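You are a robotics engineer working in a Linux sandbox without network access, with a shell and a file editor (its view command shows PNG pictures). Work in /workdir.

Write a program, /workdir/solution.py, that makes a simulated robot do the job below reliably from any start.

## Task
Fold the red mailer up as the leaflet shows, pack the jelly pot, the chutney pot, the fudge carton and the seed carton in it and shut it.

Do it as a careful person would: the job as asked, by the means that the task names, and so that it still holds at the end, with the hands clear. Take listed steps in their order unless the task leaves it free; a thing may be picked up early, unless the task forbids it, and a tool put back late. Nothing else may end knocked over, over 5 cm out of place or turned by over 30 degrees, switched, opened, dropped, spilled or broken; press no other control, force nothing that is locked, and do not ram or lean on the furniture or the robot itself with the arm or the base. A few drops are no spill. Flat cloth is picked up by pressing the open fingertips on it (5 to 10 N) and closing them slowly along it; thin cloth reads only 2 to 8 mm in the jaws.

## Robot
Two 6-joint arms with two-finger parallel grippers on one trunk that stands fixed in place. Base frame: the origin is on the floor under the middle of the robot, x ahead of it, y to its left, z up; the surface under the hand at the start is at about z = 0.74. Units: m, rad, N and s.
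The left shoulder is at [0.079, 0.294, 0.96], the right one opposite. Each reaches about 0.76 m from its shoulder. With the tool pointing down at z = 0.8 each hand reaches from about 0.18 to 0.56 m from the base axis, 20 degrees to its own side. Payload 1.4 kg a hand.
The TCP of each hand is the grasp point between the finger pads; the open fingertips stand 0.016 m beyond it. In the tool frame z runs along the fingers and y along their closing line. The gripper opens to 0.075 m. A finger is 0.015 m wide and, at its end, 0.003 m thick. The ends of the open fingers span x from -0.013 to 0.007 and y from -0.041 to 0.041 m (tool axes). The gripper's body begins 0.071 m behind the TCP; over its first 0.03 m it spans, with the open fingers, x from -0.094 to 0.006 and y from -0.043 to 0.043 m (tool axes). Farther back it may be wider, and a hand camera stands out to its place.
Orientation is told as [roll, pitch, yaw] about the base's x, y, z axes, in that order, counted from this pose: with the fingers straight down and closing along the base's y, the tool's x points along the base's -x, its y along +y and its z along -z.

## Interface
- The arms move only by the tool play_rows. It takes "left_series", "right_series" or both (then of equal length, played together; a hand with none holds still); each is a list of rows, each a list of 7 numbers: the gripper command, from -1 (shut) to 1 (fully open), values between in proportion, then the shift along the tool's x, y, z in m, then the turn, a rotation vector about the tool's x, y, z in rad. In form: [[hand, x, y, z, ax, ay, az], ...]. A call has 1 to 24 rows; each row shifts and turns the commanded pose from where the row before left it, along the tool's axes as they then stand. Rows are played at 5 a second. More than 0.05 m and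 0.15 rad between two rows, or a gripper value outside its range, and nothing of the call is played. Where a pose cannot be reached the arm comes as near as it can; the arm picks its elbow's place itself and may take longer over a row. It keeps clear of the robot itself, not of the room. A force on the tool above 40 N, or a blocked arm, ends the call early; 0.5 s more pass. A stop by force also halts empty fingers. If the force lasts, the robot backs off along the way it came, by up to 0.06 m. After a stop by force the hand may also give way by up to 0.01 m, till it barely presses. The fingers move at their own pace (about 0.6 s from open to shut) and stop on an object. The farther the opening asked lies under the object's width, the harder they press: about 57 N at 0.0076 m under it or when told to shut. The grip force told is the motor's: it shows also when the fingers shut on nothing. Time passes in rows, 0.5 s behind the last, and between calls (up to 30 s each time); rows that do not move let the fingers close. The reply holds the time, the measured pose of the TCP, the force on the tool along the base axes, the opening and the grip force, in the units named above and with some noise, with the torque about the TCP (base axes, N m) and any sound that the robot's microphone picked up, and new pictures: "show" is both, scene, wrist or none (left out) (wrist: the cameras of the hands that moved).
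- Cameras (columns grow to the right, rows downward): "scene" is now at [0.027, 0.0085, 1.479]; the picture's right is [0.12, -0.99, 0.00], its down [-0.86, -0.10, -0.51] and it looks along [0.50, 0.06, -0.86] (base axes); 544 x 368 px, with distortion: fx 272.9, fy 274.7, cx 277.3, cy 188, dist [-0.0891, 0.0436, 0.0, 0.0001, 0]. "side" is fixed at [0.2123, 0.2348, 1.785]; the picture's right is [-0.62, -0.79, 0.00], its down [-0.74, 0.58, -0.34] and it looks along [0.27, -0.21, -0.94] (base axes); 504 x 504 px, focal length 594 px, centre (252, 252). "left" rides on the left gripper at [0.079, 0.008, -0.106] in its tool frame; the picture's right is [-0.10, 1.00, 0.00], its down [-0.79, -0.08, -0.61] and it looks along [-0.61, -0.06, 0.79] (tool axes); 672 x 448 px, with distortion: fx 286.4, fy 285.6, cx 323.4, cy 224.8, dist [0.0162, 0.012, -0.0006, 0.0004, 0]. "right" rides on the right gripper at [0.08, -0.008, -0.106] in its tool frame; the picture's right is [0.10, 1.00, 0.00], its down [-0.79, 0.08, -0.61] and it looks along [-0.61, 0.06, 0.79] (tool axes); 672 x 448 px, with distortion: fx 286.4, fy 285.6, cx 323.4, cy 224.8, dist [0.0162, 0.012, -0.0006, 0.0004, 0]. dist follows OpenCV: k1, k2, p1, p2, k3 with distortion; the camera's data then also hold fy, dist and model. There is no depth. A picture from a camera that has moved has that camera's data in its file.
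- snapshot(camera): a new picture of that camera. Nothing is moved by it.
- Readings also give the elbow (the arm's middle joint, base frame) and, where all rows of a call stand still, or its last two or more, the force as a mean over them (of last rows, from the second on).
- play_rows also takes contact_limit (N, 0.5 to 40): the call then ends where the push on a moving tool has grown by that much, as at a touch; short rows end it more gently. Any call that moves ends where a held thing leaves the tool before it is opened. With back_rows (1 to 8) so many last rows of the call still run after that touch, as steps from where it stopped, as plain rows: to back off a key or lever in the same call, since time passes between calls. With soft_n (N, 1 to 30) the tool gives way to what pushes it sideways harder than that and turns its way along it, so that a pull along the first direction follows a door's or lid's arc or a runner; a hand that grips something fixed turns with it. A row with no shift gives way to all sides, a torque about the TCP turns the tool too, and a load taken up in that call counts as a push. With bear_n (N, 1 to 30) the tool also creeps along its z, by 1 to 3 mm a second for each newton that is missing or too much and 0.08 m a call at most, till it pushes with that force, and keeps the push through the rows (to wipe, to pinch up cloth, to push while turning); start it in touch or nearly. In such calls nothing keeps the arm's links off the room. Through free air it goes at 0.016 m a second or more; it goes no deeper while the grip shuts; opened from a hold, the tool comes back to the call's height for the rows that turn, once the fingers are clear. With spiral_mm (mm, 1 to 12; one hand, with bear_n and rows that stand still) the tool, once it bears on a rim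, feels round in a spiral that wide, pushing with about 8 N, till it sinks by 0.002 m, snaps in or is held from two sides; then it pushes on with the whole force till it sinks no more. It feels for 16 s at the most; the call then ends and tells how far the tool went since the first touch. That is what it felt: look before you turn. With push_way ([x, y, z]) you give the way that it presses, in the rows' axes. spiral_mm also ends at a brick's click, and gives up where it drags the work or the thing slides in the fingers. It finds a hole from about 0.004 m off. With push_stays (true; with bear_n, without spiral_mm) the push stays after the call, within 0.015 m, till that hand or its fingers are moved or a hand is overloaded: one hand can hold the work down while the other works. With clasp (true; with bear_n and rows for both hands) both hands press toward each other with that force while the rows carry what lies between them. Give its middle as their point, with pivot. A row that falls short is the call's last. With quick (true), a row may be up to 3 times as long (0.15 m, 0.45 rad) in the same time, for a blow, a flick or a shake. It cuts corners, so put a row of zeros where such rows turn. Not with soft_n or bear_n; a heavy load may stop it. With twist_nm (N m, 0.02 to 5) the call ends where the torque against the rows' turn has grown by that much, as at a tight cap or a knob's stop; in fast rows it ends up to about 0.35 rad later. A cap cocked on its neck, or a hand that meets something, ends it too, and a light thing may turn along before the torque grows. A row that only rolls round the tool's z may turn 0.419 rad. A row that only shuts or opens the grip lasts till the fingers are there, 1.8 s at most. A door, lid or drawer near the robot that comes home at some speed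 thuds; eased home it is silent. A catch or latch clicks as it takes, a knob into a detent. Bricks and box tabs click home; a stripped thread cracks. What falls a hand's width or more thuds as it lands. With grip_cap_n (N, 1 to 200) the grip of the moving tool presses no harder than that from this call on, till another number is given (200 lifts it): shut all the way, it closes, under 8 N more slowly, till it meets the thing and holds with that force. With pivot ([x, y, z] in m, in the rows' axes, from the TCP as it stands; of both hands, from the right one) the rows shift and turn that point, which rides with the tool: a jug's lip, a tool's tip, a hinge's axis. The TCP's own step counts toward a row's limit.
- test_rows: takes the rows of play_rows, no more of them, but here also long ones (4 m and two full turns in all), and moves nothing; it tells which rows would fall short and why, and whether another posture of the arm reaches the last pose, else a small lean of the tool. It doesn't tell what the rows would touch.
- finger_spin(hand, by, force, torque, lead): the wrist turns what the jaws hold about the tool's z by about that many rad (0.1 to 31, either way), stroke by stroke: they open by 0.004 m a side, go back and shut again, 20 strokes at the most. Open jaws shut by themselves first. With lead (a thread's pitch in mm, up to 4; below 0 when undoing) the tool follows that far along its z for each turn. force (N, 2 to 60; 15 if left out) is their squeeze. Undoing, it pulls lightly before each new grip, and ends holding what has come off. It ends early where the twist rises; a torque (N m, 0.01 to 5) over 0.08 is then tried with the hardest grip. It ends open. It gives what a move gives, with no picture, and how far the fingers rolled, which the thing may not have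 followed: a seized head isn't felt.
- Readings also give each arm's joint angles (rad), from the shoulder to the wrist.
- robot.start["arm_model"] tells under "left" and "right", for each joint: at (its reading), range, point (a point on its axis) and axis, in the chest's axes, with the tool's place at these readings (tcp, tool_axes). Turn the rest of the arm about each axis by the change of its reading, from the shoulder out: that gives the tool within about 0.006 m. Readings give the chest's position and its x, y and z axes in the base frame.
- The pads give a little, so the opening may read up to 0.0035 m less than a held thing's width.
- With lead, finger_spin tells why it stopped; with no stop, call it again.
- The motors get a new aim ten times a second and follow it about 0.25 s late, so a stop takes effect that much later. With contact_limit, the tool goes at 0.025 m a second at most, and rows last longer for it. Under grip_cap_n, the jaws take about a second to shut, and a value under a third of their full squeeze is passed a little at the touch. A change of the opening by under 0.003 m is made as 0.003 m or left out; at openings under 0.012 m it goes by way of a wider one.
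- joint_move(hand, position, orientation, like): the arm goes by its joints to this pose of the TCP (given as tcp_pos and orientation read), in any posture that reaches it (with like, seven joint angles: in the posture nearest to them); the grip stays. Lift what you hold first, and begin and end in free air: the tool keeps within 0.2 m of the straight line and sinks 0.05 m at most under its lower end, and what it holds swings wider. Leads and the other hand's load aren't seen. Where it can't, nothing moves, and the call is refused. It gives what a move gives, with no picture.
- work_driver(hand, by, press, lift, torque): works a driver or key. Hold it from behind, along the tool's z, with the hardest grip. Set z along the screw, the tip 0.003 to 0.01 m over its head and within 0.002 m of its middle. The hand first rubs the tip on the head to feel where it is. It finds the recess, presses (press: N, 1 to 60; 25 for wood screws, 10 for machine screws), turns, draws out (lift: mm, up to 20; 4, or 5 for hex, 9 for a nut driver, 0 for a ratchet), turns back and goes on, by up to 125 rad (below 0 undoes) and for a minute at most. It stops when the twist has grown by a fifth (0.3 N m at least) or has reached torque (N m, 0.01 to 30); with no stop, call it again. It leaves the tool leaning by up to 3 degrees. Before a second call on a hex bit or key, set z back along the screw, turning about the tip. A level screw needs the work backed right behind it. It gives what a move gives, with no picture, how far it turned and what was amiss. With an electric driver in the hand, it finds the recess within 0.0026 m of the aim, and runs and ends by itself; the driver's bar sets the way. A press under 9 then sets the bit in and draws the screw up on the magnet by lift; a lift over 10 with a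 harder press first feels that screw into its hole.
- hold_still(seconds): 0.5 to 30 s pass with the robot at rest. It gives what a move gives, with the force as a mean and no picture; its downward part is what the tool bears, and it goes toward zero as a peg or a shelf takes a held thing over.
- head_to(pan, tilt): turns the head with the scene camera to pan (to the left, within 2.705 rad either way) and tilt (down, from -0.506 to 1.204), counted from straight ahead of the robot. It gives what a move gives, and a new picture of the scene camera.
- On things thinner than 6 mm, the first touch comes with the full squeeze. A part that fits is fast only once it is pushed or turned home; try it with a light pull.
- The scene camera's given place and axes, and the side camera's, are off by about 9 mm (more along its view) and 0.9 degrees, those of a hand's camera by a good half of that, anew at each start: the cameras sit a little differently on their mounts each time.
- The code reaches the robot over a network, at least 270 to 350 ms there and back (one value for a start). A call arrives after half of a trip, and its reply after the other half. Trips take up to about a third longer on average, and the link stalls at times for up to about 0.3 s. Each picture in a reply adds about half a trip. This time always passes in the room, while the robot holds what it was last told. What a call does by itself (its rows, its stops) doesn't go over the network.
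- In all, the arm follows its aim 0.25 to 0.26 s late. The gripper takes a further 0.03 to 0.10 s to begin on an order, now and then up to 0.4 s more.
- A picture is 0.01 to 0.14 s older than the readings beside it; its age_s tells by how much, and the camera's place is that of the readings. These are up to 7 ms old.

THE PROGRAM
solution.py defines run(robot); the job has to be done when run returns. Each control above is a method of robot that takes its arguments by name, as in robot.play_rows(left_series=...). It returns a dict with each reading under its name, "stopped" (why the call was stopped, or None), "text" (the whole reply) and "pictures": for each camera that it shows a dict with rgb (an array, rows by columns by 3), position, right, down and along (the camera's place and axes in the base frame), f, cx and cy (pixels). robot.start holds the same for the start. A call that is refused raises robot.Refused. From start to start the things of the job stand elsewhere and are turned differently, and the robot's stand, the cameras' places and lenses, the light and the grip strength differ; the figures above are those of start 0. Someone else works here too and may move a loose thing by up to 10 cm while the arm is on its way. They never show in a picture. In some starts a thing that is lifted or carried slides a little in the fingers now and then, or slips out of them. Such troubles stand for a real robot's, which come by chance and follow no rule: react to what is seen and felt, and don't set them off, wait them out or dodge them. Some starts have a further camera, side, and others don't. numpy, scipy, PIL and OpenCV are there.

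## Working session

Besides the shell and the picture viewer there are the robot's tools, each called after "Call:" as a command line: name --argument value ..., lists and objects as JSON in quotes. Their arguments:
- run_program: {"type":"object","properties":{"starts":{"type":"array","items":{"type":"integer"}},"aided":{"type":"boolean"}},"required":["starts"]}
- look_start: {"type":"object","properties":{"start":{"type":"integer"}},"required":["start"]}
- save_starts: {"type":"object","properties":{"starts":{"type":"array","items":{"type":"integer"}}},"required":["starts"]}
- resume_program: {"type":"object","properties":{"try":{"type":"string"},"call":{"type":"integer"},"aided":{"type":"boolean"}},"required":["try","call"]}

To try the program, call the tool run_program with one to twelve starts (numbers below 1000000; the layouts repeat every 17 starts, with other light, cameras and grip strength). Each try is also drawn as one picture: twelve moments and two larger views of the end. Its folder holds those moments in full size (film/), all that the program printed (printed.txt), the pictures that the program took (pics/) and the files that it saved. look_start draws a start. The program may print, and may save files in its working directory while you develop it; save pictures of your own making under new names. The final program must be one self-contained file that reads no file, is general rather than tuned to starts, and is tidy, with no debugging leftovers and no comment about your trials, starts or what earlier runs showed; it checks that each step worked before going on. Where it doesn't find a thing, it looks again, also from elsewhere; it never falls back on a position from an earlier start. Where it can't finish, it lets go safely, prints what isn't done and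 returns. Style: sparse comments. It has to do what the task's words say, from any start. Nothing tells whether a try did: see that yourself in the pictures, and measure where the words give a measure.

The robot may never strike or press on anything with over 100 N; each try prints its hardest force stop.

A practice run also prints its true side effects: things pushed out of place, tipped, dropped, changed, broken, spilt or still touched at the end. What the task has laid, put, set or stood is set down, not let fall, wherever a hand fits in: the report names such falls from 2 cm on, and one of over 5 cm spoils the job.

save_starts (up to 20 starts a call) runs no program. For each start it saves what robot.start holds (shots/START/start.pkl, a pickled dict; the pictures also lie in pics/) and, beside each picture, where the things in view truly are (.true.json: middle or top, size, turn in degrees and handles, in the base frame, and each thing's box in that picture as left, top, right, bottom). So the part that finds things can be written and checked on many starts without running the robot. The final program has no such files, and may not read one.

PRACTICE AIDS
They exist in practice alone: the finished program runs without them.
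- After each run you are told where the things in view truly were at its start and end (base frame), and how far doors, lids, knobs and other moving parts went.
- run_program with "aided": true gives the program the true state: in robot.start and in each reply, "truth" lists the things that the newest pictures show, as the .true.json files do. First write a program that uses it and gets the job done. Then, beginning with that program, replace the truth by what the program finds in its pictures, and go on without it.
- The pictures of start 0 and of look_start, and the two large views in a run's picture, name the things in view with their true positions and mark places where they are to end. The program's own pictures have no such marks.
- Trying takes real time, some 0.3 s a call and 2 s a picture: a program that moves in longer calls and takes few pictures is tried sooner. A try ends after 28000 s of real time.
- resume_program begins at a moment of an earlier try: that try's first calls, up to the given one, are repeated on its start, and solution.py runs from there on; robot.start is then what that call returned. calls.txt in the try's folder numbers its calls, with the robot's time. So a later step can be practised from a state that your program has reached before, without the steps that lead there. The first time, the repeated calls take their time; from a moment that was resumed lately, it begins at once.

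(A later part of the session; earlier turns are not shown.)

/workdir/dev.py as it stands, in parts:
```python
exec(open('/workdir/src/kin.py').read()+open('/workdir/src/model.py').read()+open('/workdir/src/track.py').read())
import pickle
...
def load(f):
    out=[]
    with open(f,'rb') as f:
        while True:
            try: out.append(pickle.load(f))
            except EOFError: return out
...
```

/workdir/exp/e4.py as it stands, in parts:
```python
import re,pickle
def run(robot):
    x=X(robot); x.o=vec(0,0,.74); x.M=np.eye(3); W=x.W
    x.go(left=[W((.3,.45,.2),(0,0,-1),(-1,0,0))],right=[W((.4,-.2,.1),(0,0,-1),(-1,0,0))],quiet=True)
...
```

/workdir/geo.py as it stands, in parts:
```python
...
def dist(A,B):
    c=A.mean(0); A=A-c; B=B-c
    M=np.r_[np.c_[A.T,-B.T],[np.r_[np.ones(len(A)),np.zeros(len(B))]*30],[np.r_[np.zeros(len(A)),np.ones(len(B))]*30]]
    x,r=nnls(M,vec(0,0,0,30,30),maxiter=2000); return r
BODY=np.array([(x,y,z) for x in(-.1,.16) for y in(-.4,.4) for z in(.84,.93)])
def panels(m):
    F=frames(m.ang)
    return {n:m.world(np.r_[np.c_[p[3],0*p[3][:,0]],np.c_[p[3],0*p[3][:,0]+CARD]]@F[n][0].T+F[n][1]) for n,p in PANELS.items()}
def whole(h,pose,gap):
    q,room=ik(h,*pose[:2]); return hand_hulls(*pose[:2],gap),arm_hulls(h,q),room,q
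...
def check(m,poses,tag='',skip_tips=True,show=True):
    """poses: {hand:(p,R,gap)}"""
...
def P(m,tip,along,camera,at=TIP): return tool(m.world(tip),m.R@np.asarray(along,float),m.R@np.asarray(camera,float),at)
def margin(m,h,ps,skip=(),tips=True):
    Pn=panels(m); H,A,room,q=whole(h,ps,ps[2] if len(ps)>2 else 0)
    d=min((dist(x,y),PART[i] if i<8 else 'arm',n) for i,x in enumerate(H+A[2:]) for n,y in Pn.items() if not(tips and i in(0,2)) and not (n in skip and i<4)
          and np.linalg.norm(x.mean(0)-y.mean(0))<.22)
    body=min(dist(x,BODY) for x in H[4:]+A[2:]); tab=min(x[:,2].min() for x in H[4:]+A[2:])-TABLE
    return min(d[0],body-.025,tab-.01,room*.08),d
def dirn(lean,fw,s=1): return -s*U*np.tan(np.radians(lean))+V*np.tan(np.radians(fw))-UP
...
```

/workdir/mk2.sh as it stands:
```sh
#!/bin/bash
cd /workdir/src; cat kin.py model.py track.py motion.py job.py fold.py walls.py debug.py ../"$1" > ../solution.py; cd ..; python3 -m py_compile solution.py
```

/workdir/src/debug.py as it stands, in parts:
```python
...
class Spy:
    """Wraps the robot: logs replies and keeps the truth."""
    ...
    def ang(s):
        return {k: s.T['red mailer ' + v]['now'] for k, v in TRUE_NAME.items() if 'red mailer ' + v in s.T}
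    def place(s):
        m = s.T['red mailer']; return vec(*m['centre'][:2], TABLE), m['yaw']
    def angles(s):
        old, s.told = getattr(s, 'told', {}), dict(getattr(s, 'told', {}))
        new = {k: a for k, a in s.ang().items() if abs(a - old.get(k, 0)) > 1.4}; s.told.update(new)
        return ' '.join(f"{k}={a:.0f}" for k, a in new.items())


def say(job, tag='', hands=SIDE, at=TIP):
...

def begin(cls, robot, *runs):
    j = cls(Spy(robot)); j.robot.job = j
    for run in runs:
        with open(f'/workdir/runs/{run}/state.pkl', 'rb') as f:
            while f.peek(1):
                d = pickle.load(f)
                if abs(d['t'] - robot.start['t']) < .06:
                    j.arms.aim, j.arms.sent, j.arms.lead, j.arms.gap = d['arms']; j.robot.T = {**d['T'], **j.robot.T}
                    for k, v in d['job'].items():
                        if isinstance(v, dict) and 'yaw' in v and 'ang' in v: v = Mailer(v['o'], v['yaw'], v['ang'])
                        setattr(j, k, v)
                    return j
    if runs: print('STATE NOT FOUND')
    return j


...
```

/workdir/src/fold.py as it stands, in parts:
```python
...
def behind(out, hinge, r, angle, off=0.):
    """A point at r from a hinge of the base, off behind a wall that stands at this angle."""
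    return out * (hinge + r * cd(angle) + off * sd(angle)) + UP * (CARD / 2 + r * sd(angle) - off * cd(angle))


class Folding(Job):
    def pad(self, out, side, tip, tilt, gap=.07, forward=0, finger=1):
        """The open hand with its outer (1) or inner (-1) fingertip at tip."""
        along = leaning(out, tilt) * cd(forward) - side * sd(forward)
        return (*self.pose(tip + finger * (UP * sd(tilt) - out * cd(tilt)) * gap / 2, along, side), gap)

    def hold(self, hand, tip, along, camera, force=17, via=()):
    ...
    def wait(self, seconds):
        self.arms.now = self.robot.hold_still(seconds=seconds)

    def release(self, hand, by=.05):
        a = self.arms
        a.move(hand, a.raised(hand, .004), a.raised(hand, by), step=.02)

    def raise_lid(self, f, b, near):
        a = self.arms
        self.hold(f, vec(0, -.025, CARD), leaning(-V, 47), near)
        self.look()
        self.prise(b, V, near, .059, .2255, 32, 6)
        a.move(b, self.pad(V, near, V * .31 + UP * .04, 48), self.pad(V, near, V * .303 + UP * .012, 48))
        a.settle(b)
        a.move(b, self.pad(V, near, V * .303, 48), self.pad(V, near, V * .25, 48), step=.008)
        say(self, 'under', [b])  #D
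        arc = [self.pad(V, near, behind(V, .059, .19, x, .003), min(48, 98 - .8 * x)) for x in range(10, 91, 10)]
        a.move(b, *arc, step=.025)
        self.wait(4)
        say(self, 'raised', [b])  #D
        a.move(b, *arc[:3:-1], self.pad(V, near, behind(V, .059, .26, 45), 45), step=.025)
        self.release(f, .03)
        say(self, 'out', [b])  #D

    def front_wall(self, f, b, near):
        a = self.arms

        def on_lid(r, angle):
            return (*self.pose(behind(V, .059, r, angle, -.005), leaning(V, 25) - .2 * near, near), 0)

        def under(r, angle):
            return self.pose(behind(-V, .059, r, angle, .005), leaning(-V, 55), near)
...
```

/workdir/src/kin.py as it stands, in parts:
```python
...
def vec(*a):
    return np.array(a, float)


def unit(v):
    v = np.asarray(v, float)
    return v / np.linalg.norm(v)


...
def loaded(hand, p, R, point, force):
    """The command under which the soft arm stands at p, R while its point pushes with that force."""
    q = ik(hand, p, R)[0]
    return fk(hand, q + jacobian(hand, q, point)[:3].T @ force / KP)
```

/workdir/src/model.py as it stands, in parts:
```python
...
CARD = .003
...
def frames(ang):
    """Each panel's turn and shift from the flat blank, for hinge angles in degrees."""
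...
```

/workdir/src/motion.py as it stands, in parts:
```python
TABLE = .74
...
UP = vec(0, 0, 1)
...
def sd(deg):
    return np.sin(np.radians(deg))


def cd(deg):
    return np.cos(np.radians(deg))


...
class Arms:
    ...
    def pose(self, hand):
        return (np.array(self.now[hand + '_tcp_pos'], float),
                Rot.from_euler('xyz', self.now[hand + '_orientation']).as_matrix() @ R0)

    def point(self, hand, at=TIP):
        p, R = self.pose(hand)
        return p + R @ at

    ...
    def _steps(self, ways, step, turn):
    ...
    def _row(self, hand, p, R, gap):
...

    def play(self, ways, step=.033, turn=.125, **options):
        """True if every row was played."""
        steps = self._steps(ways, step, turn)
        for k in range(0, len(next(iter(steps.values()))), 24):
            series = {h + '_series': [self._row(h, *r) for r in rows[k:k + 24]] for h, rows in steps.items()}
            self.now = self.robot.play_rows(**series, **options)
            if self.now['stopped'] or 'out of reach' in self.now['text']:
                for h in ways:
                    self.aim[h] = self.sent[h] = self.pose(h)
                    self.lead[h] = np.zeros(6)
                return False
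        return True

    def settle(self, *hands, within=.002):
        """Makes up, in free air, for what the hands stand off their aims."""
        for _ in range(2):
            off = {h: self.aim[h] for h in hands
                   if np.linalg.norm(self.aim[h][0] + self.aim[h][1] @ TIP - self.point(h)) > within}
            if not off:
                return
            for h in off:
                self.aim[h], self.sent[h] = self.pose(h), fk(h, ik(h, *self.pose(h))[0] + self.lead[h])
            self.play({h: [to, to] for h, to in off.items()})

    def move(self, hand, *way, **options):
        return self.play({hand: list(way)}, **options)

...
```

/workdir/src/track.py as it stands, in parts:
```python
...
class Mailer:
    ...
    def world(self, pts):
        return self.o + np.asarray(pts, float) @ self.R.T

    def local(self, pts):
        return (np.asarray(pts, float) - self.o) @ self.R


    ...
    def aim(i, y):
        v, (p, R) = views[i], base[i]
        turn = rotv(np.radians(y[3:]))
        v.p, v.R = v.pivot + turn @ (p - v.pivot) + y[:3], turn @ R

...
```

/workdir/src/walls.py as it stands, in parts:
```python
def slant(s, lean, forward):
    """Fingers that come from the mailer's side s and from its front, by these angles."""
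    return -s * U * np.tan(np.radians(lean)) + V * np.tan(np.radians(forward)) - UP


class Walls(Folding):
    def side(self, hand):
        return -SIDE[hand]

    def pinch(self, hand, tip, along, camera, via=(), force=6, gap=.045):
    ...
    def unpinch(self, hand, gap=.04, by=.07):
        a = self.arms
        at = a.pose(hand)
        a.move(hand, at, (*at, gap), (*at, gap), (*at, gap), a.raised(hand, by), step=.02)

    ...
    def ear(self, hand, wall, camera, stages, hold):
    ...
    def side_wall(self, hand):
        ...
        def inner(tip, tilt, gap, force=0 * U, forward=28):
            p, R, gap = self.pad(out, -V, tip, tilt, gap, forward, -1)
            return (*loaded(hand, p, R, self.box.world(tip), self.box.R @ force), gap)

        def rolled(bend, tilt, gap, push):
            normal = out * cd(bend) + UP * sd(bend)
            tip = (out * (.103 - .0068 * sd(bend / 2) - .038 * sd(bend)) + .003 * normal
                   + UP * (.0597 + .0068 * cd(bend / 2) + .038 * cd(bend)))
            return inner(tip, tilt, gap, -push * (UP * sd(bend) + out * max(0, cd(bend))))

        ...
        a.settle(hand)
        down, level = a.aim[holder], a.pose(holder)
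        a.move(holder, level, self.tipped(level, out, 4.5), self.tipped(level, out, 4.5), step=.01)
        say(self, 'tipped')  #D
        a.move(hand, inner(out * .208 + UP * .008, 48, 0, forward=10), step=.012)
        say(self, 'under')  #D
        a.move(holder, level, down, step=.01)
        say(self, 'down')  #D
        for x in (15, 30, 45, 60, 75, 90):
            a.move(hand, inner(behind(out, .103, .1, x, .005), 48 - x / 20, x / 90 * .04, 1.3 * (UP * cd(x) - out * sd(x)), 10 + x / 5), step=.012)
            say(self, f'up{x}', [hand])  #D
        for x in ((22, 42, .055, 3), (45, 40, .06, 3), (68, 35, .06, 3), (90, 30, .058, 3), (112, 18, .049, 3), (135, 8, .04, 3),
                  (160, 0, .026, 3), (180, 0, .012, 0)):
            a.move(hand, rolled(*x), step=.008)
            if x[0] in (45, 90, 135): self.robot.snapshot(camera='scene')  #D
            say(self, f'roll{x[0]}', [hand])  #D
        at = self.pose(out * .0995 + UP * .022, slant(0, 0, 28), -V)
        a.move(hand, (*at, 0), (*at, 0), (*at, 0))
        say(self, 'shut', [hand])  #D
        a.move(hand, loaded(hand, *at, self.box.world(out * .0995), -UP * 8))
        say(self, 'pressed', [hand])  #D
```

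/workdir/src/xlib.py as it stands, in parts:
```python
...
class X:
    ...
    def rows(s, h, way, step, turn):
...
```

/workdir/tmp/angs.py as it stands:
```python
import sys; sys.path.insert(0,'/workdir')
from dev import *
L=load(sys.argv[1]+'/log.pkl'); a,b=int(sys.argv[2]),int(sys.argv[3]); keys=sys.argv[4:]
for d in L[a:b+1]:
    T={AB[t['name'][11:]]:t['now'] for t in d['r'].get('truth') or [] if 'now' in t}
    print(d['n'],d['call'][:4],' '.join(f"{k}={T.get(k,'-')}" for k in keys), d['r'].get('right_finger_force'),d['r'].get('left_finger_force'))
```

Call:
resume_program --try "runs/040_start9" --call 168 --aided true

```text
start 9: the program ran to its end; ended at 436 s after 43 calls; force stops 0; side effects: gift mailer front is still touched; picture: runs/042_start9/film.png
truly, at the start (base frame, m): red mailer middle [0.377, -0.114, 0.741], turned -80.0 degrees; jelly pot middle [0.328, 0.328, 0.756], turned -15.0 degrees; red mailer inside top [0.381, -0.114, 0.743], turned -80.0 degrees; chutney pot middle [0.538, 0.393, 0.756], turned 62.0 degrees; fudge carton middle [0.326, -0.467, 0.75], turned 87.0 degrees; seed carton middle [0.398, -0.538, 0.749], turned -38.0 degrees; red mailer left front ear middle [0.27, -0.005, 0.741], turned to -0.0 degrees (shut 90.0, open 0.0); red mailer left wall top middle [0.349, 0.048, 0.741], turned to 0.0 degrees (shut 90.0, open 0.0); red mailer left inner wall middle [0.343, 0.079, 0.741], turned to 0.0 degrees (shut 90.0, open 0.0); red mailer left outer wall middle [0.354, 0.016, 0.741], turned to -0.0 degrees (shut 90.0, open 0.0); red mailer front wall middle [0.291, -0.13, 0.741], turned to 0.0 degrees (shut 90.0, open 0.0); red mailer left back ear middle [0.441, 0.025, 0.741], turned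 to 0.0 degrees (shut 90.0, open 0.0); red mailer right front ear middle [0.314, -0.253, 0.741], turned to -0.0 degrees (shut 90.0, open 0.0); red mailer right outer wall middle [0.4, -0.245, 0.741], turned to -0.0 degrees (shut 90.0, open 0.0); red mailer right wall top middle [0.406, -0.277, 0.741], turned to 0.0 degrees (shut 90.0, open 0.0); red mailer right inner wall middle [0.412, -0.308, 0.741], turned to 0.0 degrees (shut 90.0, open 0.0)
truly, at the end (base frame, m): red mailer middle [0.392, -0.004, 0.742], turned -93.0 degrees; jelly pot middle [0.328, 0.328, 0.756], turned -15.0 degrees; red mailer inside top [0.396, -0.004, 0.744], turned -93.0 degrees; chutney pot middle [0.538, 0.393, 0.756], turned 62.0 degrees; fudge carton middle [0.326, -0.467, 0.75], turned 87.0 degrees; seed carton middle [0.398, -0.538, 0.749], turned -38.0 degrees; red mailer left front ear middle [0.364, 0.097, 0.77], turned to 89.5 degrees (shut 90.0, open 0.0); red mailer front wall middle [0.333, -0.001, 0.771], turned to 90.3 degrees (shut 90.0, open 0.0); red mailer right front ear middle [0.355, -0.103, 0.77], turned to 89.5 degrees (shut 90.0, open 0.0); red mailer right wall top middle [0.387, -0.104, 0.8], turned to 92.5 degrees (shut 90.0, open 0.0); red mailer right outer wall middle [0.387, -0.107, 0.772], turned to 89.5 degrees (shut 90.0, open 0.0); red mailer right inner wall middle [0.388, -0.1, 0.772], turned to 86.8 degrees (shut 90.0, open 0.0); red mailer left outer wall middle [0.399, 0.128, 0.742], turned to 0.5 degrees (shut 90.0, open 0.0); red mailer left back ear middle [0.436, 0.11, 0.77], turned to 52.1 degrees (shut 90.0, open 0.0); red mailer back wall middle [0.451, -0.007, 0.772], turned to 90.2 degrees (shut 90.0, open 0.0); red mailer right back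 ear middle [0.42, -0.106, 0.77], turned to 89.5 degrees (shut 90.0, open 0.0)
truly, parts that move: red mailer left front ear turns from 90 (shut) to 0 (open) degrees: -0 at the start, -0 to 89.6 on the way, 89.5 at the end; red mailer left wall top turns from 90 (shut) to 0 (open) degrees: 0 at the start, 0 to 0.1 on the way, 0.1 at the end; red mailer left inner wall turns from 90 (shut) to 0 (open) degrees: 0 at the start, 0 to 0 on the way, 0 at the end; red mailer left outer wall turns from 90 (shut) to 0 (open) degrees: -0 at the start, -0 to 0.8 on the way, 0.5 at the end; red mailer front wall turns from 90 (shut) to 0 (open) degrees: 0 at the start, 0 to 90.3 on the way, 90.3 at the end; red mailer left back ear turns from 90 (shut) to 0 (open) degrees: 0 at the start, 0 to 52.2 on the way, 52.1 at the end; red mailer right front ear turns from 90 (shut) to 0 (open) degrees: -0 at the start, -0 to 90 on the way, 89.5 at the end; red mailer right outer wall turns from 90 (shut) to 0 (open) degrees: -0 at the start, -0 to 90.4 on the way, 89.5 at the end
#5 hold r[94 -2 65] F[ -0.3   2.3 -15. ] g0 | M[0 0 2] y0 t0 | front=88 back=82 lid=9 fearR=90 bearR=90 outerR=90 topR=78 innerR=101 fearL=90 bearL=52
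#7 p10 r[94 -2 65] F[ -0.3   2.3 -15. ] g0 | M[0 0 2] y0 t0 | topR=80 innerR=99
#10 p20 r[96 -6 61] F[  0.2   0.9 -21.4] g0 | M[0 0 2] y0 t0 | topR=94 innerR=87
#13 p30 r[ 97 -10  55] F[  0.6  -0.2 -29.3] g0 | M[0 0 2] y0 t0 | 
#16 free r[ 95  -4 108] F[-0.4  0.5 -3. ] g0 | M[ 0 -1  2] y0 t0 | lid=7
#20 righted l[-56 -65  30] F[ 0.2 -0.5 -5.1] g2 r[97 50 96] F[-0.2 -1.5 -1.5] g0 | M[ 0 -6  2] y-1 t0 | front=90 back=88 lid=10 wingR=2
#24 let go l[-55 -64  30] F[ 0.2 -0.5 -5.1] g2 r[218 116 122] F[-1.5  0.5 -2.4] g0 | M[ 0 -6  2] y-1 t0 | back=90
#28 righted r[216   9 135] F[-1.1  0.  -3.8] g0 | M[0 0 2] y0 t0 | 
#32 hold r[96 -7 64] F[ -0.    1.5 -12.7] g0 | M[-6  5  2] y2 t0 | topR=92
#34 p10 r[96 -7 64] F[ -0.    1.5 -12.7] g0 | M[-6  5  2] y2 t0 | 
#37 p20 r[ 98 -11  61] F[  0.2   1.  -21.2] g0 | M[-6  5  2] y2 t0 | 
  >>#38 ["right hand out of reach, approached as far as the arm can: row 5 (row 5: the arm would meet the robot's body; short by 0.008 m and 0.035 rad)"]
#40 p30 r[ 99 -14  57] F[ 0.  -0.1  0.3] g0 | M[-6  5  2] y2 t0 | 
#43 free r[146 -84  52] F[-3.7  8.2 10.1] g0 | M[ 1 -3  2] y-1 t0 |
```

```bash
cd /workdir
python3 - <<'E'
s=open('src/motion.py').read()
old=s[s.index("        steps = self._steps(ways, step, turn)\n"):s.index("    def settle")]
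new='''        steps, k = self._steps(ways, step, turn), 0
        while k < len(next(iter(steps.values()))):
            series = {h + '_series': [self._row(h, *r) for r in rows[k:k + 24]] for h, rows in steps.items()}
            self.now = self.robot.play_rows(**series, **options)
            k += 24
            if self.now['stopped'] or 'out of reach' in self.now['text']:
                for h in ways:
                    self.aim[h] = self.sent[h] = self.pose(h)
                    self.lead[h] = np.zeros(6)
                slip = re.search(r'in row (\\d+)[^:]*: the held thing left', self.now['text'])
                if carrying or not slip:
                    return False
                k += int(slip[1]) - 25
        return True

'''
s=s.replace(old,new).replace("def play(self, ways, step=.033, turn=.125, **options):","def play(self, ways, step=.033, turn=.125, carrying=False, **options):")
open('src/motion.py','w').write(s)
s=open('src/kin.py').read()
open('src/kin.py','w').write("import re\n\n"+s)
s=open('src/walls.py').read()
i=s.index("        a.move(hand, loaded(hand, *at, self.box.world(out * .0995), -UP * 8))")
s=s[:i]+'''        self.unpinch(hand, .03, .065)
        self.hold(hand, out * .0985 + UP * .063, slant(0, 0, 28), -V, force=19)
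        self.wait(1)
        self.release(hand, .03)

    def hold_side(self, hand):
        self.pinch(hand, vec(self.side(hand) * .0995, -.01, .032), slant(0, 0, 28), -V, force=8)
'''
open('src/walls.py','w').write(s)
E
cat > exp/x13.py <<'E'


class T(Walls):
    def look(s):
        s.robot.snapshot(camera='scene'); s.box = Mailer(*s.robot.place(), s.robot.ang())
def run(robot):
    j = begin(T, robot, '042_start9'); a = j.arms; j.look()
    j.hold_side('right'); j.unpinch('left'); j.look()
    a.move('left', j.pose(vec(-.22, -.01, .1), slant(-1, 40, 30), -U))
    j.ear('left', 'back', -U, ((20, 45, 35), (45, 40, 32), (70, 35, 28), (90, 30, 28), (115, 25, 28), (140, 20, 28), (152, 20, 28)), 5)
    j.look(); j.side_wall('left'); j.look(); j.robot.snapshot(camera='left'); say(j, 'end')
E
./mk2.sh exp/x13.py
```

```text
(no output)
```

Call:
resume_program --try "runs/042_start9" --call 184 --aided true

```text
start 9: the program ran to its end; ended at 479 s after 48 calls; force stops 0; side effects: gift mailer right side is still touched; gift mailer right inner is still touched; picture: runs/043_start9/film.png
truly, at the start (base frame, m): red mailer middle [0.377, -0.114, 0.741], turned -80.0 degrees; jelly pot middle [0.328, 0.328, 0.756], turned -15.0 degrees; red mailer inside top [0.381, -0.114, 0.743], turned -80.0 degrees; chutney pot middle [0.538, 0.393, 0.756], turned 62.0 degrees; fudge carton middle [0.326, -0.467, 0.75], turned 87.0 degrees; seed carton middle [0.398, -0.538, 0.749], turned -38.0 degrees; red mailer left front ear middle [0.27, -0.005, 0.741], turned to -0.0 degrees (shut 90.0, open 0.0); red mailer left wall top middle [0.349, 0.048, 0.741], turned to 0.0 degrees (shut 90.0, open 0.0); red mailer left inner wall middle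 [0.343, 0.079, 0.741], turned to 0.0 degrees (shut 90.0, open 0.0); red mailer left outer wall middle [0.354, 0.016, 0.741], turned to -0.0 degrees (shut 90.0, open 0.0); red mailer front wall middle [0.291, -0.13, 0.741], turned to 0.0 degrees (shut 90.0, open 0.0); red mailer left back ear middle [0.441, 0.025, 0.741], turned to 0.0 degrees (shut 90.0, open 0.0); red mailer right front ear middle [0.314, -0.253, 0.741], turned to -0.0 degrees (shut 90.0, open 0.0); red mailer right outer wall middle [0.4, -0.245, 0.741], turned to -0.0 degrees (shut 90.0, open 0.0); red mailer right wall top middle [0.406, -0.277, 0.741], turned to 0.0 degrees (shut 90.0, open 0.0); red mailer right inner wall middle [0.412, -0.308, 0.741], turned to 0.0 degrees (shut 90.0, open 0.0)
truly, at the end (base frame, m): red mailer middle [0.399, -0.013, 0.741], turned -91.0 degrees; jelly pot middle [0.328, 0.328, 0.756], turned -15.0 degrees; red mailer inside top [0.403, -0.013, 0.743], turned -91.0 degrees; chutney pot middle [0.538, 0.393, 0.756], turned 62.0 degrees; fudge carton middle [0.326, -0.467, 0.75], turned 87.0 degrees; seed carton middle [0.398, -0.538, 0.749], turned -38.0 degrees; red mailer right front ear middle [0.363, -0.113, 0.77], turned to 89.6 degrees (shut 90.0, open 0.0); red mailer right outer wall middle [0.396, -0.117, 0.771], turned to 90.0 degrees (shut 90.0, open 0.0); red mailer right inner wall middle [0.397, -0.11, 0.77], turned to 86.1 degrees (shut 90.0, open 0.0); red mailer right wall top middle [0.397, -0.113, 0.799], turned to 94.4 degrees (shut 90.0, open 0.0); red mailer left inner wall middle [0.402, 0.105, 0.81], turned to 36.5 degrees (shut 90.0, open 0.0); red mailer right back ear middle [0.43, -0.114, 0.77], turned to 89.6 degrees (shut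 90.0, open 0.0); red mailer left wall top middle [0.402, 0.127, 0.789], turned to 54.7 degrees (shut 90.0, open 0.0); red mailer left front ear middle [0.368, 0.088, 0.77], turned to 89.2 degrees (shut 90.0, open 0.0); red mailer left lid wing middle [0.457, 0.099, 0.858], turned to 0.4 degrees (shut 90.0, open 0.0); red mailer left outer wall middle [0.402, 0.109, 0.764], turned to 48.9 degrees (shut 90.0, open 0.0)
truly, parts that move: red mailer left front ear turns from 90 (shut) to 0 (open) degrees: -0 at the start, -0 to 90 on the way, 89.2 at the end; red mailer left wall top turns from 90 (shut) to 0 (open) degrees: 0 at the start, 0 to 99.6 on the way, 54.7 at the end; red mailer left inner wall turns from 90 (shut) to 0 (open) degrees: 0 at the start, 0 to 72.8 on the way, 36.5 at the end; red mailer left outer wall turns from 90 (shut) to 0 (open) degrees: -0 at the start, -0 to 90.4 on the way, 48.9 at the end; red mailer front wall turns from 90 (shut) to 0 (open) degrees: 0 at the start, 0 to 88.6 on the way, 88.6 at the end; red mailer left back ear turns from 90 (shut) to 0 (open) degrees: 0 at the start, 0 to 147.9 on the way, 86.4 at the end; red mailer right front ear turns from 90 (shut) to 0 (open) degrees: -0 at the start, -0 to 90 on the way, 89.6 at the end; red mailer right outer wall turns from 90 (shut) to 0 (open) degrees: -0 at the start, -0 to 90.4 on the way, 90 at the end
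STATE NOT FOUND
#6 pinch r[ 99 -12  28] F[ 0.8 -1.4 -4. ] g9 | M[0 1 2] y0 t0 | front=88 lid=7 fearR=90 bearR=90 outerR=90 topR=93 innerR=87 fearL=90 bearL=52
#13 ear l[-75  36  25] F[-0.  -0.8  1.4] g0 | M[1 0 3] y0 t1 | back=88 bearL=148
#15 off l[-134  -22   80] F[-0.9 -1.3  1.1] g0 | M[1 0 4] y0 t1 | bearL=87
#19 tipped l[-245   -1    7] F[-0.1 -0.2 -0.1] g0 r[105 -13  35] F[-0.5 -0.  -0.1] g9 | M[ 4 -3 16] y0 t5 | 
#20 under l[-206    1    9] F[-2.1 -1.   2. ] g0 r[105 -13  35] F[-0.4 -0.1  0. ] g9 | M[ 4 -3 16] y0 t5 | 
#21 down l[-207    1    7] F[-2.3 -1.2  2.6] g0 r[104 -15  28] F[ 0.1 -1.4 -3.9] g9 | M[ 7 -2  3] y0 t1 | outerL=6 innerL=3
#22 up15 l[-203    3   22] F[0.7 0.2 0.6] g6 | M[ 9 -2  2] y0 t0 | outerL=12 innerL=7
#23 up30 l[-193    4   45] F[-1.9 -1.4  2.9] g13 | M[ 9 -2  2] y0 t0 | outerL=23 innerL=9
#24 up45 l[-181    4   63] F[-2.6 -2.5  3.2] g20 | M[ 9 -2  2] y0 t0 | outerL=36
#25 up60 l[-162    3   78] F[-2.8 -2.3  3.5] g26 | M[ 9 -2  2] y0 t0 | outerL=53 innerL=7
#26 up75 l[-142    1   86] F[-2.8 -2.6  3.8] g34 | M[ 9 -2  2] y0 t0 | outerL=68
#27 up90 l[-119    1   88] F[-2.5 -2.3  3.4] g39 | M[ 9 -2  2] y0 t0 | bearL=89 outerL=83
#28 roll22 l[-106   -3   83] F[-1.9 -2.1  2.9] g55 | M[ 9 -2  2] y0 t0 | outerL=90 innerL=9
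#30 roll45 l[-94  -3  73] F[-2.8 -2.3  2.8] g60 | M[ 9 -2  1] y0 t0 | innerL=14
#31 roll68 l[-87  -3  63] F[-1.2 -0.9 -0.8] g60 | M[ 9 -2  1] y0 t0 | 
#33 roll90 l[-84  -2  50] F[-2.3 -1.2  0.2] g58 | M[ 9 -2  1] y0 t0 | topL=63
#34 roll112 l[-84  -3  40] F[-1.  -0.9  0. ] g49 | M[ 9 -2  1] y0 t0 | topL=86 innerL=11
#36 roll135 l[-85  -1  35] F[ 0.1  0.4 -3.2] g40 | M[ 9 -2  1] y0 t0 | topL=100 innerL=14
#37 roll160 l[-92   2  31] F[ 0.6  1.5 -5.4] g26 | M[ 9 -2  1] y0 t0 | innerL=41
#38 roll180 l[-97   3  30] F[ 1.1  2.7 -7.7] g16 | M[ 9 -2  1] y0 t0 | topL=96 innerL=64
#39 shut l[-97   4  30] F[ 0.9  2.4 -6.5] g15 | M[ 9 -1  1] y0 t0 | topL=89 innerL=73
#44 hold l[-107  -13   52] F[ -0.1  -0.9 -15.1] g0 | M[ 9 -1  1] y0 t0 | bearL=86 outerL=48 topL=72 innerL=47
#48 end l[-117  -11   79] F[-0.  -1.2  2.5] g0 r[ 97 -14  28] F[-0.5 -0.9 -5.4] g9 | M[0 0 1] y0 t0 | topL=55 innerL=36
```

```bash
cd /workdir
python3 - <<'E'
s=open('src/debug.py').read()
i=s.index("def begin")
s=s[:i]+'''def begin(cls, robot, run=None, n=None):
    j = cls(Spy(robot)); j.robot.job = j
    if run:
        with open(f'/workdir/runs/{run}/state.pkl', 'rb') as f:
            while f.peek(1):
                d = pickle.load(f)
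                if d['n'] == n:
                    j.arms.aim, j.arms.sent, j.arms.lead, j.arms.gap = d['arms']; j.robot.T = {**d['T'], **j.robot.T}
                    for k, v in d['job'].items():
                        if isinstance(v, dict) and 'yaw' in v and 'ang' in v: v = Mailer(v['o'], v['yaw'], v['ang'])
                        setattr(j, k, v)
                    j.robot.angles()
                    return j
        print('STATE NOT FOUND')
    return j
'''
open('src/debug.py','w').write(s)
s=open('src/walls.py').read()
i=s.index("        for x in (15, 30, 45, 60, 75, 90):"); k=s.index("        self.unpinch(hand, .03, .065)")
s=s[:i]+'''        self.look()
        a.move(hand, *[inner(behind(out, .103, .1, x, .005), 48 - x / 20, x / 90 * .04, 1.3 * (UP * cd(x) - out * sd(x)), 10 + x / 5)
                       for x in (15, 30, 45, 60, 75, 90)], step=.012)
        say(self, 'upright', [hand])  #D
        self.look()
        a.move(hand, *[rolled(*x) for x in ((22, 42, .055, 3), (45, 40, .06, 3), (68, 35, .06, 3), (90, 30, .058, 3),
                                            (112, 18, .049, 4), (135, 6, .04, 6))], step=.008)
        say(self, 'rolled', [hand])  #D

        def astride(z, tilt, gap, down=0):
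            tip = out * .1045 + UP * z
            p, R, gap = self.pad(out, -V, tip, tilt, gap, 28)
            return (*loaded(hand, p, R, self.box.world(tip), -UP * down), gap)

        a.move(hand, astride(.026, 0, .032, 7), astride(.017, 0, .028, 7), astride(.017, 0, .028, 7), step=.006)
        say(self, 'deep', [hand])  #D
        z = self.box.local(a.point(hand))[2]
        for tilt, gap in ((0, .028), (4, .022), (9, .016), (9, .011), (4, 0), (0, 0)):
            a.move(hand, astride(z, tilt, gap), astride(z, tilt, gap))
            say(self, f'{tilt} {gap}', [hand])  #D
'''+s[k:]
open('src/walls.py','w').write(s)
E
cat > exp/x13.py <<'E'


class T(Walls):
    def look(s):
        s.robot.snapshot(camera='scene'); s.box = Mailer(*s.robot.place(), s.robot.ang())
def run(robot):
    j = begin(T, robot, '042_start9', 16); a = j.arms; j.look()
    j.hold_side('right'); j.unpinch('left'); j.look()
    a.move('left', j.pose(vec(-.22, -.01, .1), slant(-1, 40, 30), -U))
    j.ear('left', 'back', -U, ((20, 45, 35), (45, 40, 32), (70, 35, 28), (90, 30, 28), (115, 25, 28), (140, 20, 28), (152, 20, 28)), 5)
    j.look(); j.side_wall('left'); j.look(); j.robot.snapshot(camera='left'); say(j, 'end')
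E
./mk2.sh exp/x13.py
```

```text
(no output)
```

Call:
resume_program --try "runs/042_start9" --call 184 --aided true

```text
start 9: the program ran to its end; ended at 480 s after 44 calls; force stops 0; side effects: gift mailer right side is still touched; gift mailer right inner is still touched; picture: runs/044_start9/film.png
truly, at the start (base frame, m): red mailer middle [0.377, -0.114, 0.741], turned -80.0 degrees; jelly pot middle [0.328, 0.328, 0.756], turned -15.0 degrees; red mailer inside top [0.381, -0.114, 0.743], turned -80.0 degrees; chutney pot middle [0.538, 0.393, 0.756], turned 62.0 degrees; fudge carton middle [0.326, -0.467, 0.75], turned 87.0 degrees; seed carton middle [0.398, -0.538, 0.749], turned -38.0 degrees; red mailer left front ear middle [0.27, -0.005, 0.741], turned to -0.0 degrees (shut 90.0, open 0.0); red mailer left wall top middle [0.349, 0.048, 0.741], turned to 0.0 degrees (shut 90.0, open 0.0); red mailer left inner wall middle [0.343, 0.079, 0.741], turned to 0.0 degrees (shut 90.0, open 0.0); red mailer left outer wall middle [0.354, 0.016, 0.741], turned to -0.0 degrees (shut 90.0, open 0.0); red mailer front wall middle [0.291, -0.13, 0.741], turned to 0.0 degrees (shut 90.0, open 0.0); red mailer left back ear middle [0.441, 0.025, 0.741], turned to 0.0 degrees (shut 90.0, open 0.0); red mailer right front ear middle [0.314, -0.253, 0.741], turned to -0.0 degrees (shut 90.0, open 0.0); red mailer right outer wall middle [0.4, -0.245, 0.741], turned to -0.0 degrees (shut 90.0, open 0.0); red mailer right wall top middle [0.406, -0.277, 0.741], turned to 0.0 degrees (shut 90.0, open 0.0); red mailer right inner wall middle [0.412, -0.308, 0.741], turned to 0.0 degrees (shut 90.0, open 0.0)
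truly, at the end (base frame, m): red mailer middle [0.393, -0.007, 0.742], turned -90.0 degrees; jelly pot middle [0.328, 0.328, 0.756], turned -15.0 degrees; red mailer inside top [0.397, -0.007, 0.743], turned -90.0 degrees; chutney pot middle [0.538, 0.393, 0.756], turned 62.0 degrees; fudge carton middle [0.326, -0.467, 0.75], turned 87.0 degrees; seed carton middle [0.398, -0.538, 0.749], turned -38.0 degrees; red mailer right front ear middle [0.359, -0.107, 0.77], turned to 89.5 degrees (shut 90.0, open 0.0); red mailer right outer wall middle [0.393, -0.11, 0.771], turned to 89.6 degrees (shut 90.0, open 0.0); red mailer right inner wall middle [0.393, -0.104, 0.771], turned to 86.5 degrees (shut 90.0, open 0.0); red mailer right wall top middle [0.393, -0.107, 0.799], turned to 94.0 degrees (shut 90.0, open 0.0); red mailer left wall top middle [0.393, 0.093, 0.8], turned to 81.0 degrees (shut 90.0, open 0.0); red mailer left front ear middle [0.36, 0.093, 0.77], turned to 89.5 degrees (shut 90.0, open 0.0); red mailer left inner wall middle [0.393, 0.09, 0.772], turned to 98.2 degrees (shut 90.0, open 0.0); red mailer left outer wall middle [0.393, 0.097, 0.771], turned to 89.6 degrees (shut 90.0, open 0.0); red mailer left back ear middle [0.427, 0.093, 0.77], turned to 89.5 degrees (shut 90.0, open 0.0); red mailer front wall middle [0.333, -0.007, 0.77], turned to 88.8 degrees (shut 90.0, open 0.0)
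truly, parts that move: red mailer left front ear turns from 90 (shut) to 0 (open) degrees: -0 at the start, -0 to 90 on the way, 89.5 at the end; red mailer left wall top turns from 90 (shut) to 0 (open) degrees: 0 at the start, 0 to 81 on the way, 81 at the end; red mailer left inner wall turns from 90 (shut) to 0 (open) degrees: 0 at the start, 0 to 109.9 on the way, 98.2 at the end; red mailer left outer wall turns from 90 (shut) to 0 (open) degrees: -0 at the start, -0 to 90.4 on the way, 89.6 at the end; red mailer front wall turns from 90 (shut) to 0 (open) degrees: 0 at the start, 0 to 88.8 on the way, 88.8 at the end; red mailer left back ear turns from 90 (shut) to 0 (open) degrees: 0 at the start, 0 to 149.9 on the way, 89.5 at the end; red mailer right front ear turns from 90 (shut) to 0 (open) degrees: -0 at the start, -0 to 89.6 on the way, 89.5 at the end; red mailer right outer wall turns from 90 (shut) to 0 (open) degrees: -0 at the start, -0 to 90.1 on the way, 89.6 at the end
#7 pinch r[ 99 -14  29] F[ 0.7 -0.6 -5. ] g9 | M[1 1 2] y0 t0 | 
#14 ear l[-78  39  28] F[ 0.8  0.6 -0.6] g0 | M[0 0 3] y0 t1 | back=88 topR=95 bearL=150
#16 off l[-137  -19   92] F[ 2.1  3.1 -4.8] g0 | M[0 0 4] y0 t1 | bearL=88
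#21 tipped l[-244    1    8] F[ 0.1  0.1 -0.3] g0 r[104 -17  34] F[-0.4  0.8 -0.9] g9 | M[ 3 -7 15] y1 t5 | 
#22 under l[-209    2    9] F[ 0.8  0.5 -0.4] g0 r[104 -17  34] F[-0.4  0.8 -0.9] g9 | M[ 3 -7 15] y1 t5 | 
#23 down l[-210    2    8] F[ 0.9  0.6 -0.2] g0 r[104 -19  29] F[-0.2  0.4 -6.9] g9 | M[ 7 -5  2] y1 t0 | outerL=6 innerL=2
#25 upright l[-122    1   89] F[ 1.7  0.5 -0.1] g40 | M[1 0 2] y-1 t0 | outerL=85 topL=7 innerL=6
#27 rolled l[-94  -1  34] F[ 0.1 -0.5 -3. ] g40 | M[0 0 1] y0 t0 | bearL=90 outerL=90 innerL=17
#28 deep l[-102   -3   10] F[ 1.3 -0.6 -5. ] g28 | M[0 0 1] y0 t0 | innerL=58
#29 0 0.028 l[-101   -2    9] F[1.2 0.2 0. ] g28 | M[0 0 1] y0 t0 | 
  >>#30 ['stopped in row 2 (left hand): the held thing left the tool; the commanded pose is now the measured one']
#31 4 0.022 l[-101   -3    9] F[ 1.1  0.6 -0.8] g22 | M[1 2 2] y0 t0 | outerL=89 innerL=83
#32 9 0.016 l[-102   -1    9] F[ 1.8  0.7 -2. ] g15 | M[3 3 2] y-1 t0 | innerL=98
#33 9 0.011 l[-103    0    9] F[ 1.4  0.3 -1.3] g14 | M[3 3 2] y-1 t0 | innerL=102
#34 4 0 l[-109   -2    9] F[ 1.3  0.2 -1.7] g9 | M[-1  3  2] y0 t0 | innerL=110
#35 0 0 l[-108   -2   10] F[ 0.5 -0.1 -0.2] g8 | M[1 3 2] y0 t0 | outerL=90 innerL=108
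  >>#40 ['heard: click, click']
#40 hold l[-106  -40   27] F[-3.1 -1.5 -3.7] g0 | M[-5 -2  2] y1 t0 | innerL=98
#44 end l[-97 -36  57] F[-0.5  0.3 -0.5] g0 r[ 99 -13  30] F[-0.3  0.8 -8.5] g9 | M[0 0 2] y0 t0 | topL=81
```

```bash
cd /workdir; python3 - <<'E'
from dev import *
for run in ('040','041','042','043','044'):
    for d in load(f'runs/{run}_start9/log.pkl'):
        if 'heard' in d['r']['text'] or 'click' in d['r']['text']: print(run,d['n'],d['call'],[l for l in d['r']['text'].split('\n') if 'heard' in l], d['r'].get('heard'))
L=load('runs/042_start9/log.pkl'); print(L[6]['r']['text'], L[6]['r']['taken'])
E
python3 tmp/angs.py runs/042_start9 4 14 back front outerR topR innerR;python3 tmp/angs.py runs/044_start9 33 44 back front outerL topL innerL
```

```text
044 40 play_rows ['heard: click, click'] click, click
taken 
4 play back=- front=88.3 outerR=89.7 topR=73.1 innerR=105.9 40.5 53.3
5 play back=- front=88.3 outerR=89.6 topR=78.3 innerR=100.8 40.7 52.7
6 snap back=- front=88.3 outerR=89.6 topR=79.2 innerR=100.0 None None
7 snap back=- front=88.3 outerR=89.6 topR=80.4 innerR=98.8 None None
8 play back=- front=88.4 outerR=90.4 topR=93.0 innerR=87.4 40.6 53.2
9 snap back=- front=88.4 outerR=90.4 topR=93.1 innerR=87.3 None None
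10 snap back=- front=88.4 outerR=90.4 topR=93.9 innerR=86.6 None None
11 play back=- front=88.4 outerR=90.4 topR=94.1 innerR=86.4 41.0 53.3
12 snap back=- front=88.4 outerR=90.4 topR=94.1 innerR=86.4 None None
13 snap back=- front=88.4 outerR=90.4 topR=94.1 innerR=86.3 None None
14 play back=- front=88.5 outerR=89.5 topR=92.9 innerR=86.4 41.4 52.8
33 play back=- front=88.7 outerL=89.4 topL=- innerL=101.5 52.8 24.8
34 play back=- front=88.7 outerL=89.9 topL=- innerL=109.9 52.9 49.2
35 play back=- front=88.7 outerL=90.2 topL=- innerL=107.9 53.0 47.5
36 play back=- front=- outerL=89.7 topL=- innerL=102.1 53.2 0.1
37 play back=- front=- outerL=89.6 topL=- innerL=101.8 52.8 41.0
38 play back=- front=- outerL=89.6 topL=- innerL=101.6 52.7 40.4
39 play back=- front=- outerL=89.6 topL=- innerL=101.4 53.2 40.3
40 play back=- front=88.7 outerL=89.6 topL=- innerL=98.2 52.9 40.4
41 hold back=- front=88.8 outerL=89.6 topL=- innerL=98.2 53.3 40.6
42 play back=- front=88.8 outerL=89.6 topL=- innerL=98.2 53.1 41.1
43 snap back=- front=88.8 outerL=89.6 topL=- innerL=98.2 None None
44 snap back=- front=88.8 outerL=89.6 topL=81.0 innerL=98.2 None None
```

```bash
cd /workdir
cat > t2.py <<'E'
from geo import *
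base={'back':88,'front':88}
for n in 'RL': base.update({'outer'+n:90,'top'+n:90,'inner'+n:90,'fear'+n:90,'bear'+n:90})
for xc,yc in ((.42,0),(.44,.06)):
 for wing in (0,88):
  for phi in (0,25,45,65):
    out=[]
    for th in (0,30,60,90,110,130,150,165):
        m=Mailer((xc,yc,TABLE),-90,{**base,'lid':-5,'tuck':th,'wingR':wing,'wingL':wing})
        R,t=frames(m.ang)['tuck']
        tip=R@vec(.045,.232+.028,CARD/2)+t
        ps=(*P(m,tip,-R@vec(sd(phi),cd(phi),0),R@vec(1,0,0)),.003)
        Pn=panels(m); H,A,room,q=whole('right',ps,.003)
        d=min((dist(x,y),n) for i,x in enumerate(H+A[2:]) for n,y in Pn.items() if n!='tuck' or i>3)
        body=min(dist(x,BODY) for x in H[4:]+A[2:]); tab=min(x[:,2].min() for x in H[4:]+A[2:])-TABLE
        out.append(f"{th}:{room:.1f}/{min(body,tab)*1e3:.0f}/{d[0]*1e3:.0f}{d[1][:2]}")
    print(xc,yc,wing,phi,' '.join(out))
E
python3 t2.py
```

```text
0.42 0 0 0 0:-0.9/267/28li 30:0.5/248/27li 60:0.9/144/27li 90:0.4/32/26li 110:-0.4/30/23li 130:-0.8/-51/0fr 150:-0.9/-117/0ba 165:-0.6/-144/0ba
0.42 0 0 25 0:-0.4/257/26li 30:0.9/239/25li 60:0.9/134/25li 90:0.2/20/24li 110:-0.5/18/21li 130:-0.8/-37/0fe 150:-0.9/-107/0ba 165:-0.9/-144/0ba
0.42 0 0 45 0:0.3/206/24li 30:0.9/198/24li 60:0.7/124/23li 90:0.1/31/23li 110:-0.5/32/20li 130:-0.8/-17/0fe 150:-0.9/-81/0ba 165:-0.9/-117/0ba
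0.42 0 0 65 0:0.4/153/23li 30:0.6/148/23li 60:0.7/128/22li 90:0.1/64/22li 110:-0.4/67/19li 130:-0.6/11/0fe 150:-0.8/-41/0be 165:-0.8/-71/0ba
0.42 0 88 0 0:-0.9/267/28li 30:0.5/248/27li 60:0.9/144/27li 90:0.4/32/26li 110:-0.4/30/23li 130:-0.8/-51/0fr 150:-0.9/-117/0ba 165:-0.6/-144/0ba
0.42 0 88 25 0:-0.4/257/26li 30:0.9/239/25li 60:0.9/134/25li 90:0.2/20/24li 110:-0.5/18/21li 130:-0.8/-37/0fe 150:-0.9/-107/0ba 165:-0.9/-144/0ba
0.42 0 88 45 0:0.3/206/24li 30:0.9/198/24li 60:0.7/124/23li 90:0.1/31/14wi 110:-0.5/32/5wi 130:-0.8/-17/0fe 150:-0.9/-81/0ba 165:-0.9/-117/0ba
0.42 0 88 65 0:0.4/153/23li 30:0.6/148/23li 60:0.7/128/22li 90:0.1/64/2wi 110:-0.4/67/0wi 130:-0.6/11/0fe 150:-0.8/-41/0be 165:-0.8/-71/0ba
0.44 0.06 0 0 0:-1.4/267/28li 30:-0.3/248/27li 60:0.9/161/27li 90:0.6/53/26li 110:-0.2/41/23li 130:-0.6/-53/0fr 150:-0.4/-118/0ba 165:-0.8/-120/0ba
0.44 0.06 0 25 0:-0.8/257/26li 30:0.8/239/25li 60:0.9/150/25li 90:0.3/42/24li 110:-0.3/42/21li 130:-0.6/-37/0fe 150:-0.7/-107/0ba 165:-0.5/-144/0ba
0.44 0.06 0 45 0:-0.3/206/24li 30:1.0/198/24li 60:0.9/141/23li 90:0.2/55/23li 110:-0.3/57/20li 130:-0.6/-16/0fe 150:-0.7/-80/0ba 165:-0.7/-114/0ba
0.44 0.06 0 65 0:0.5/153/23li 30:0.7/148/23li 60:0.8/145/22li 90:0.2/88/22li 110:-0.2/74/19li 130:-0.4/14/0fe 150:-0.5/-36/0be 165:-0.6/-65/0ba
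0.44 0.06 88 0 0:-1.4/267/28li 30:-0.3/248/27li 60:0.9/161/27li 90:0.6/53/26li 110:-0.2/41/23li 130:-0.6/-53/0fr 150:-0.4/-118/0ba 165:-0.8/-120/0ba
0.44 0.06 88 25 0:-0.8/257/26li 30:0.8/239/25li 60:0.9/150/25li 90:0.3/42/24li 110:-0.3/42/21li 130:-0.6/-37/0fe 150:-0.7/-107/0ba 165:-0.5/-144/0ba
0.44 0.06 88 45 0:-0.3/206/24li 30:1.0/198/24li 60:0.9/141/23li 90:0.2/55/14wi 110:-0.3/57/5wi 130:-0.6/-16/0fe 150:-0.7/-80/0ba 165:-0.7/-114/0ba
0.44 0.06 88 65 0:0.5/153/23li 30:0.7/148/23li 60:0.8/145/22li 90:0.2/88/2wi 110:-0.2/74/0wi 130:-0.4/14/0fe 150:-0.5/-36/0be 165:-0.6/-65/0ba
```

```bash
cd /workdir; cat > t2.py <<'E'
from geo import *
base={'back':88,'front':88}
for n in 'RL': base.update({'outer'+n:90,'top'+n:90,'inner'+n:90,'fear'+n:90,'bear'+n:90})
def wingtip(m,a,r=.036,z=.183,off=.005):
    R,t=frames(m.ang)['lid']; return R@vec(.092+r*cd(a)+off*sd(a),z,CARD/2+r*sd(a)-off*cd(a))+t
for a,lid in ((-25,5),(0,8),(30,18),(60,12),(90,5),(120,0),(150,-5),(165,-5)):
    m=Mailer((.41,0,TABLE),-90,{**base,'lid':lid,'wingR':max(0,min(a,155))}); res=[]
    for lean in (30,40,50,60):
        for fw in (-10,0,15,30,45):
            al=dirn(lean,fw)
            if unit(al)@vec(sd(a),cd(a),0)>.2: continue
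            v,d=margin(m,'right',P(m,wingtip(m,a),al,U),skip=('wingR',)); res.append((round(v*1e3),lean,fw,d[1][:4]+'-'+d[2]))
    print(a,sorted(res)[::-1][:6])
m=Mailer((.41,0,TABLE),-90,{**base,'lid':0,'wingR':150})
check(m,{'right':P(m,wingtip(m,150),dirn(45,30),U),'left':P(m,vec(-.055,-.061,.035),dirn(33,0,-1),-U)})
print('stage 2')
for th,lean,fw in ((55,40,10),(90,40,10),(130,40,5),(160,40,0),(160,50,0),(160,45,10)):
    m=Mailer((.41,0,TABLE),-90,{**base,'lid':0,'wingR':88,'wingL':88,'tuck':th})
    R,t=frames(m.ang)['tuck']; tip=R@vec(.0,.232+.04,-.002)+t; gap=max(.02,.066-tip[1])
    check(m,{'right':(*P(m,tip+V*gap/2,dirn(lean,fw),U),gap)},str(th))
E
python3 t2.py
```

```text
-25 [(26, 40, -10, 'fing-lid'), (16, 30, -10, 'body-tuck')]
0 [(42, 60, 15, 'fing-lid'), (40, 60, 0, 'fing-lid'), (39, 60, -10, 'fing-lid'), (37, 50, -10, 'fing-lid'), (36, 50, 15, 'fing-lid'), (36, 50, 0, 'fing-lid')]
30 [(40, 60, 45, 'fing-lid'), (40, 60, 30, 'fing-lid'), (40, 60, 15, 'fing-lid'), (40, 60, 0, 'fing-lid'), (39, 60, -10, 'fing-lid'), (36, 50, 45, 'fing-lid')]
60 [(42, 60, 30, 'fing-lid'), (41, 40, 45, 'fing-lid'), (40, 30, 45, 'fing-lid'), (38, 60, 45, 'fing-lid'), (38, 50, 45, 'fing-lid'), (38, 50, 30, 'fing-lid')]
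90 [(46, 30, 45, 'fing-lid'), (44, 40, 45, 'fing-lid'), (42, 60, 30, 'fing-lid'), (41, 50, 45, 'fing-lid'), (41, 50, 30, 'fing-lid'), (39, 60, 45, 'fing-lid')]
120 [(41, 30, 45, 'fing-lid'), (40, 40, 45, 'fing-lid'), (38, 50, 45, 'fing-lid'), (36, 60, 45, 'fing-lid'), (34, 40, 30, 'fing-lid'), (34, 30, 30, 'body-tuck')]
150 [(32, 30, 45, 'fing-lid'), (30, 40, 45, 'fing-lid'), (27, 50, 45, 'fing-lid'), (25, 30, 30, 'body-tuck'), (24, 60, 45, 'fing-lid'), (24, 40, 30, 'fing-lid')]
165 [(23, 30, 45, 'fing-lid'), (22, 40, 45, 'fing-lid'), (19, 50, 45, 'fing-lid'), (16, 60, 45, 'fing-lid'), (16, 40, 30, 'fing-lid'), (16, 30, 30, 'body-tuck')]
 | r room 0.87(J3) body 152 tab 132 fingA-wingR 12 | l room 0.93(J3) body 132 tab 75 fingA-front 0 | hh 69
stage 2
55 | r room 0.82(J4) body 253 tab 220 fingB-tuck 5 
90 | r room 0.91(J4) body 241 tab 198 fingB-tuck 11 
130 | r room 0.88(J4) body 249 tab 172 fingA-lid 0 
160 | r room 0.78(J4) body 262 tab 160 fingA-lid 0 
160 | r room 0.77(J5) body 262 tab 133 fingA-lid 0 
160 | r room 0.94(J5) body 240 tab 144 fingA-lid 0 
```

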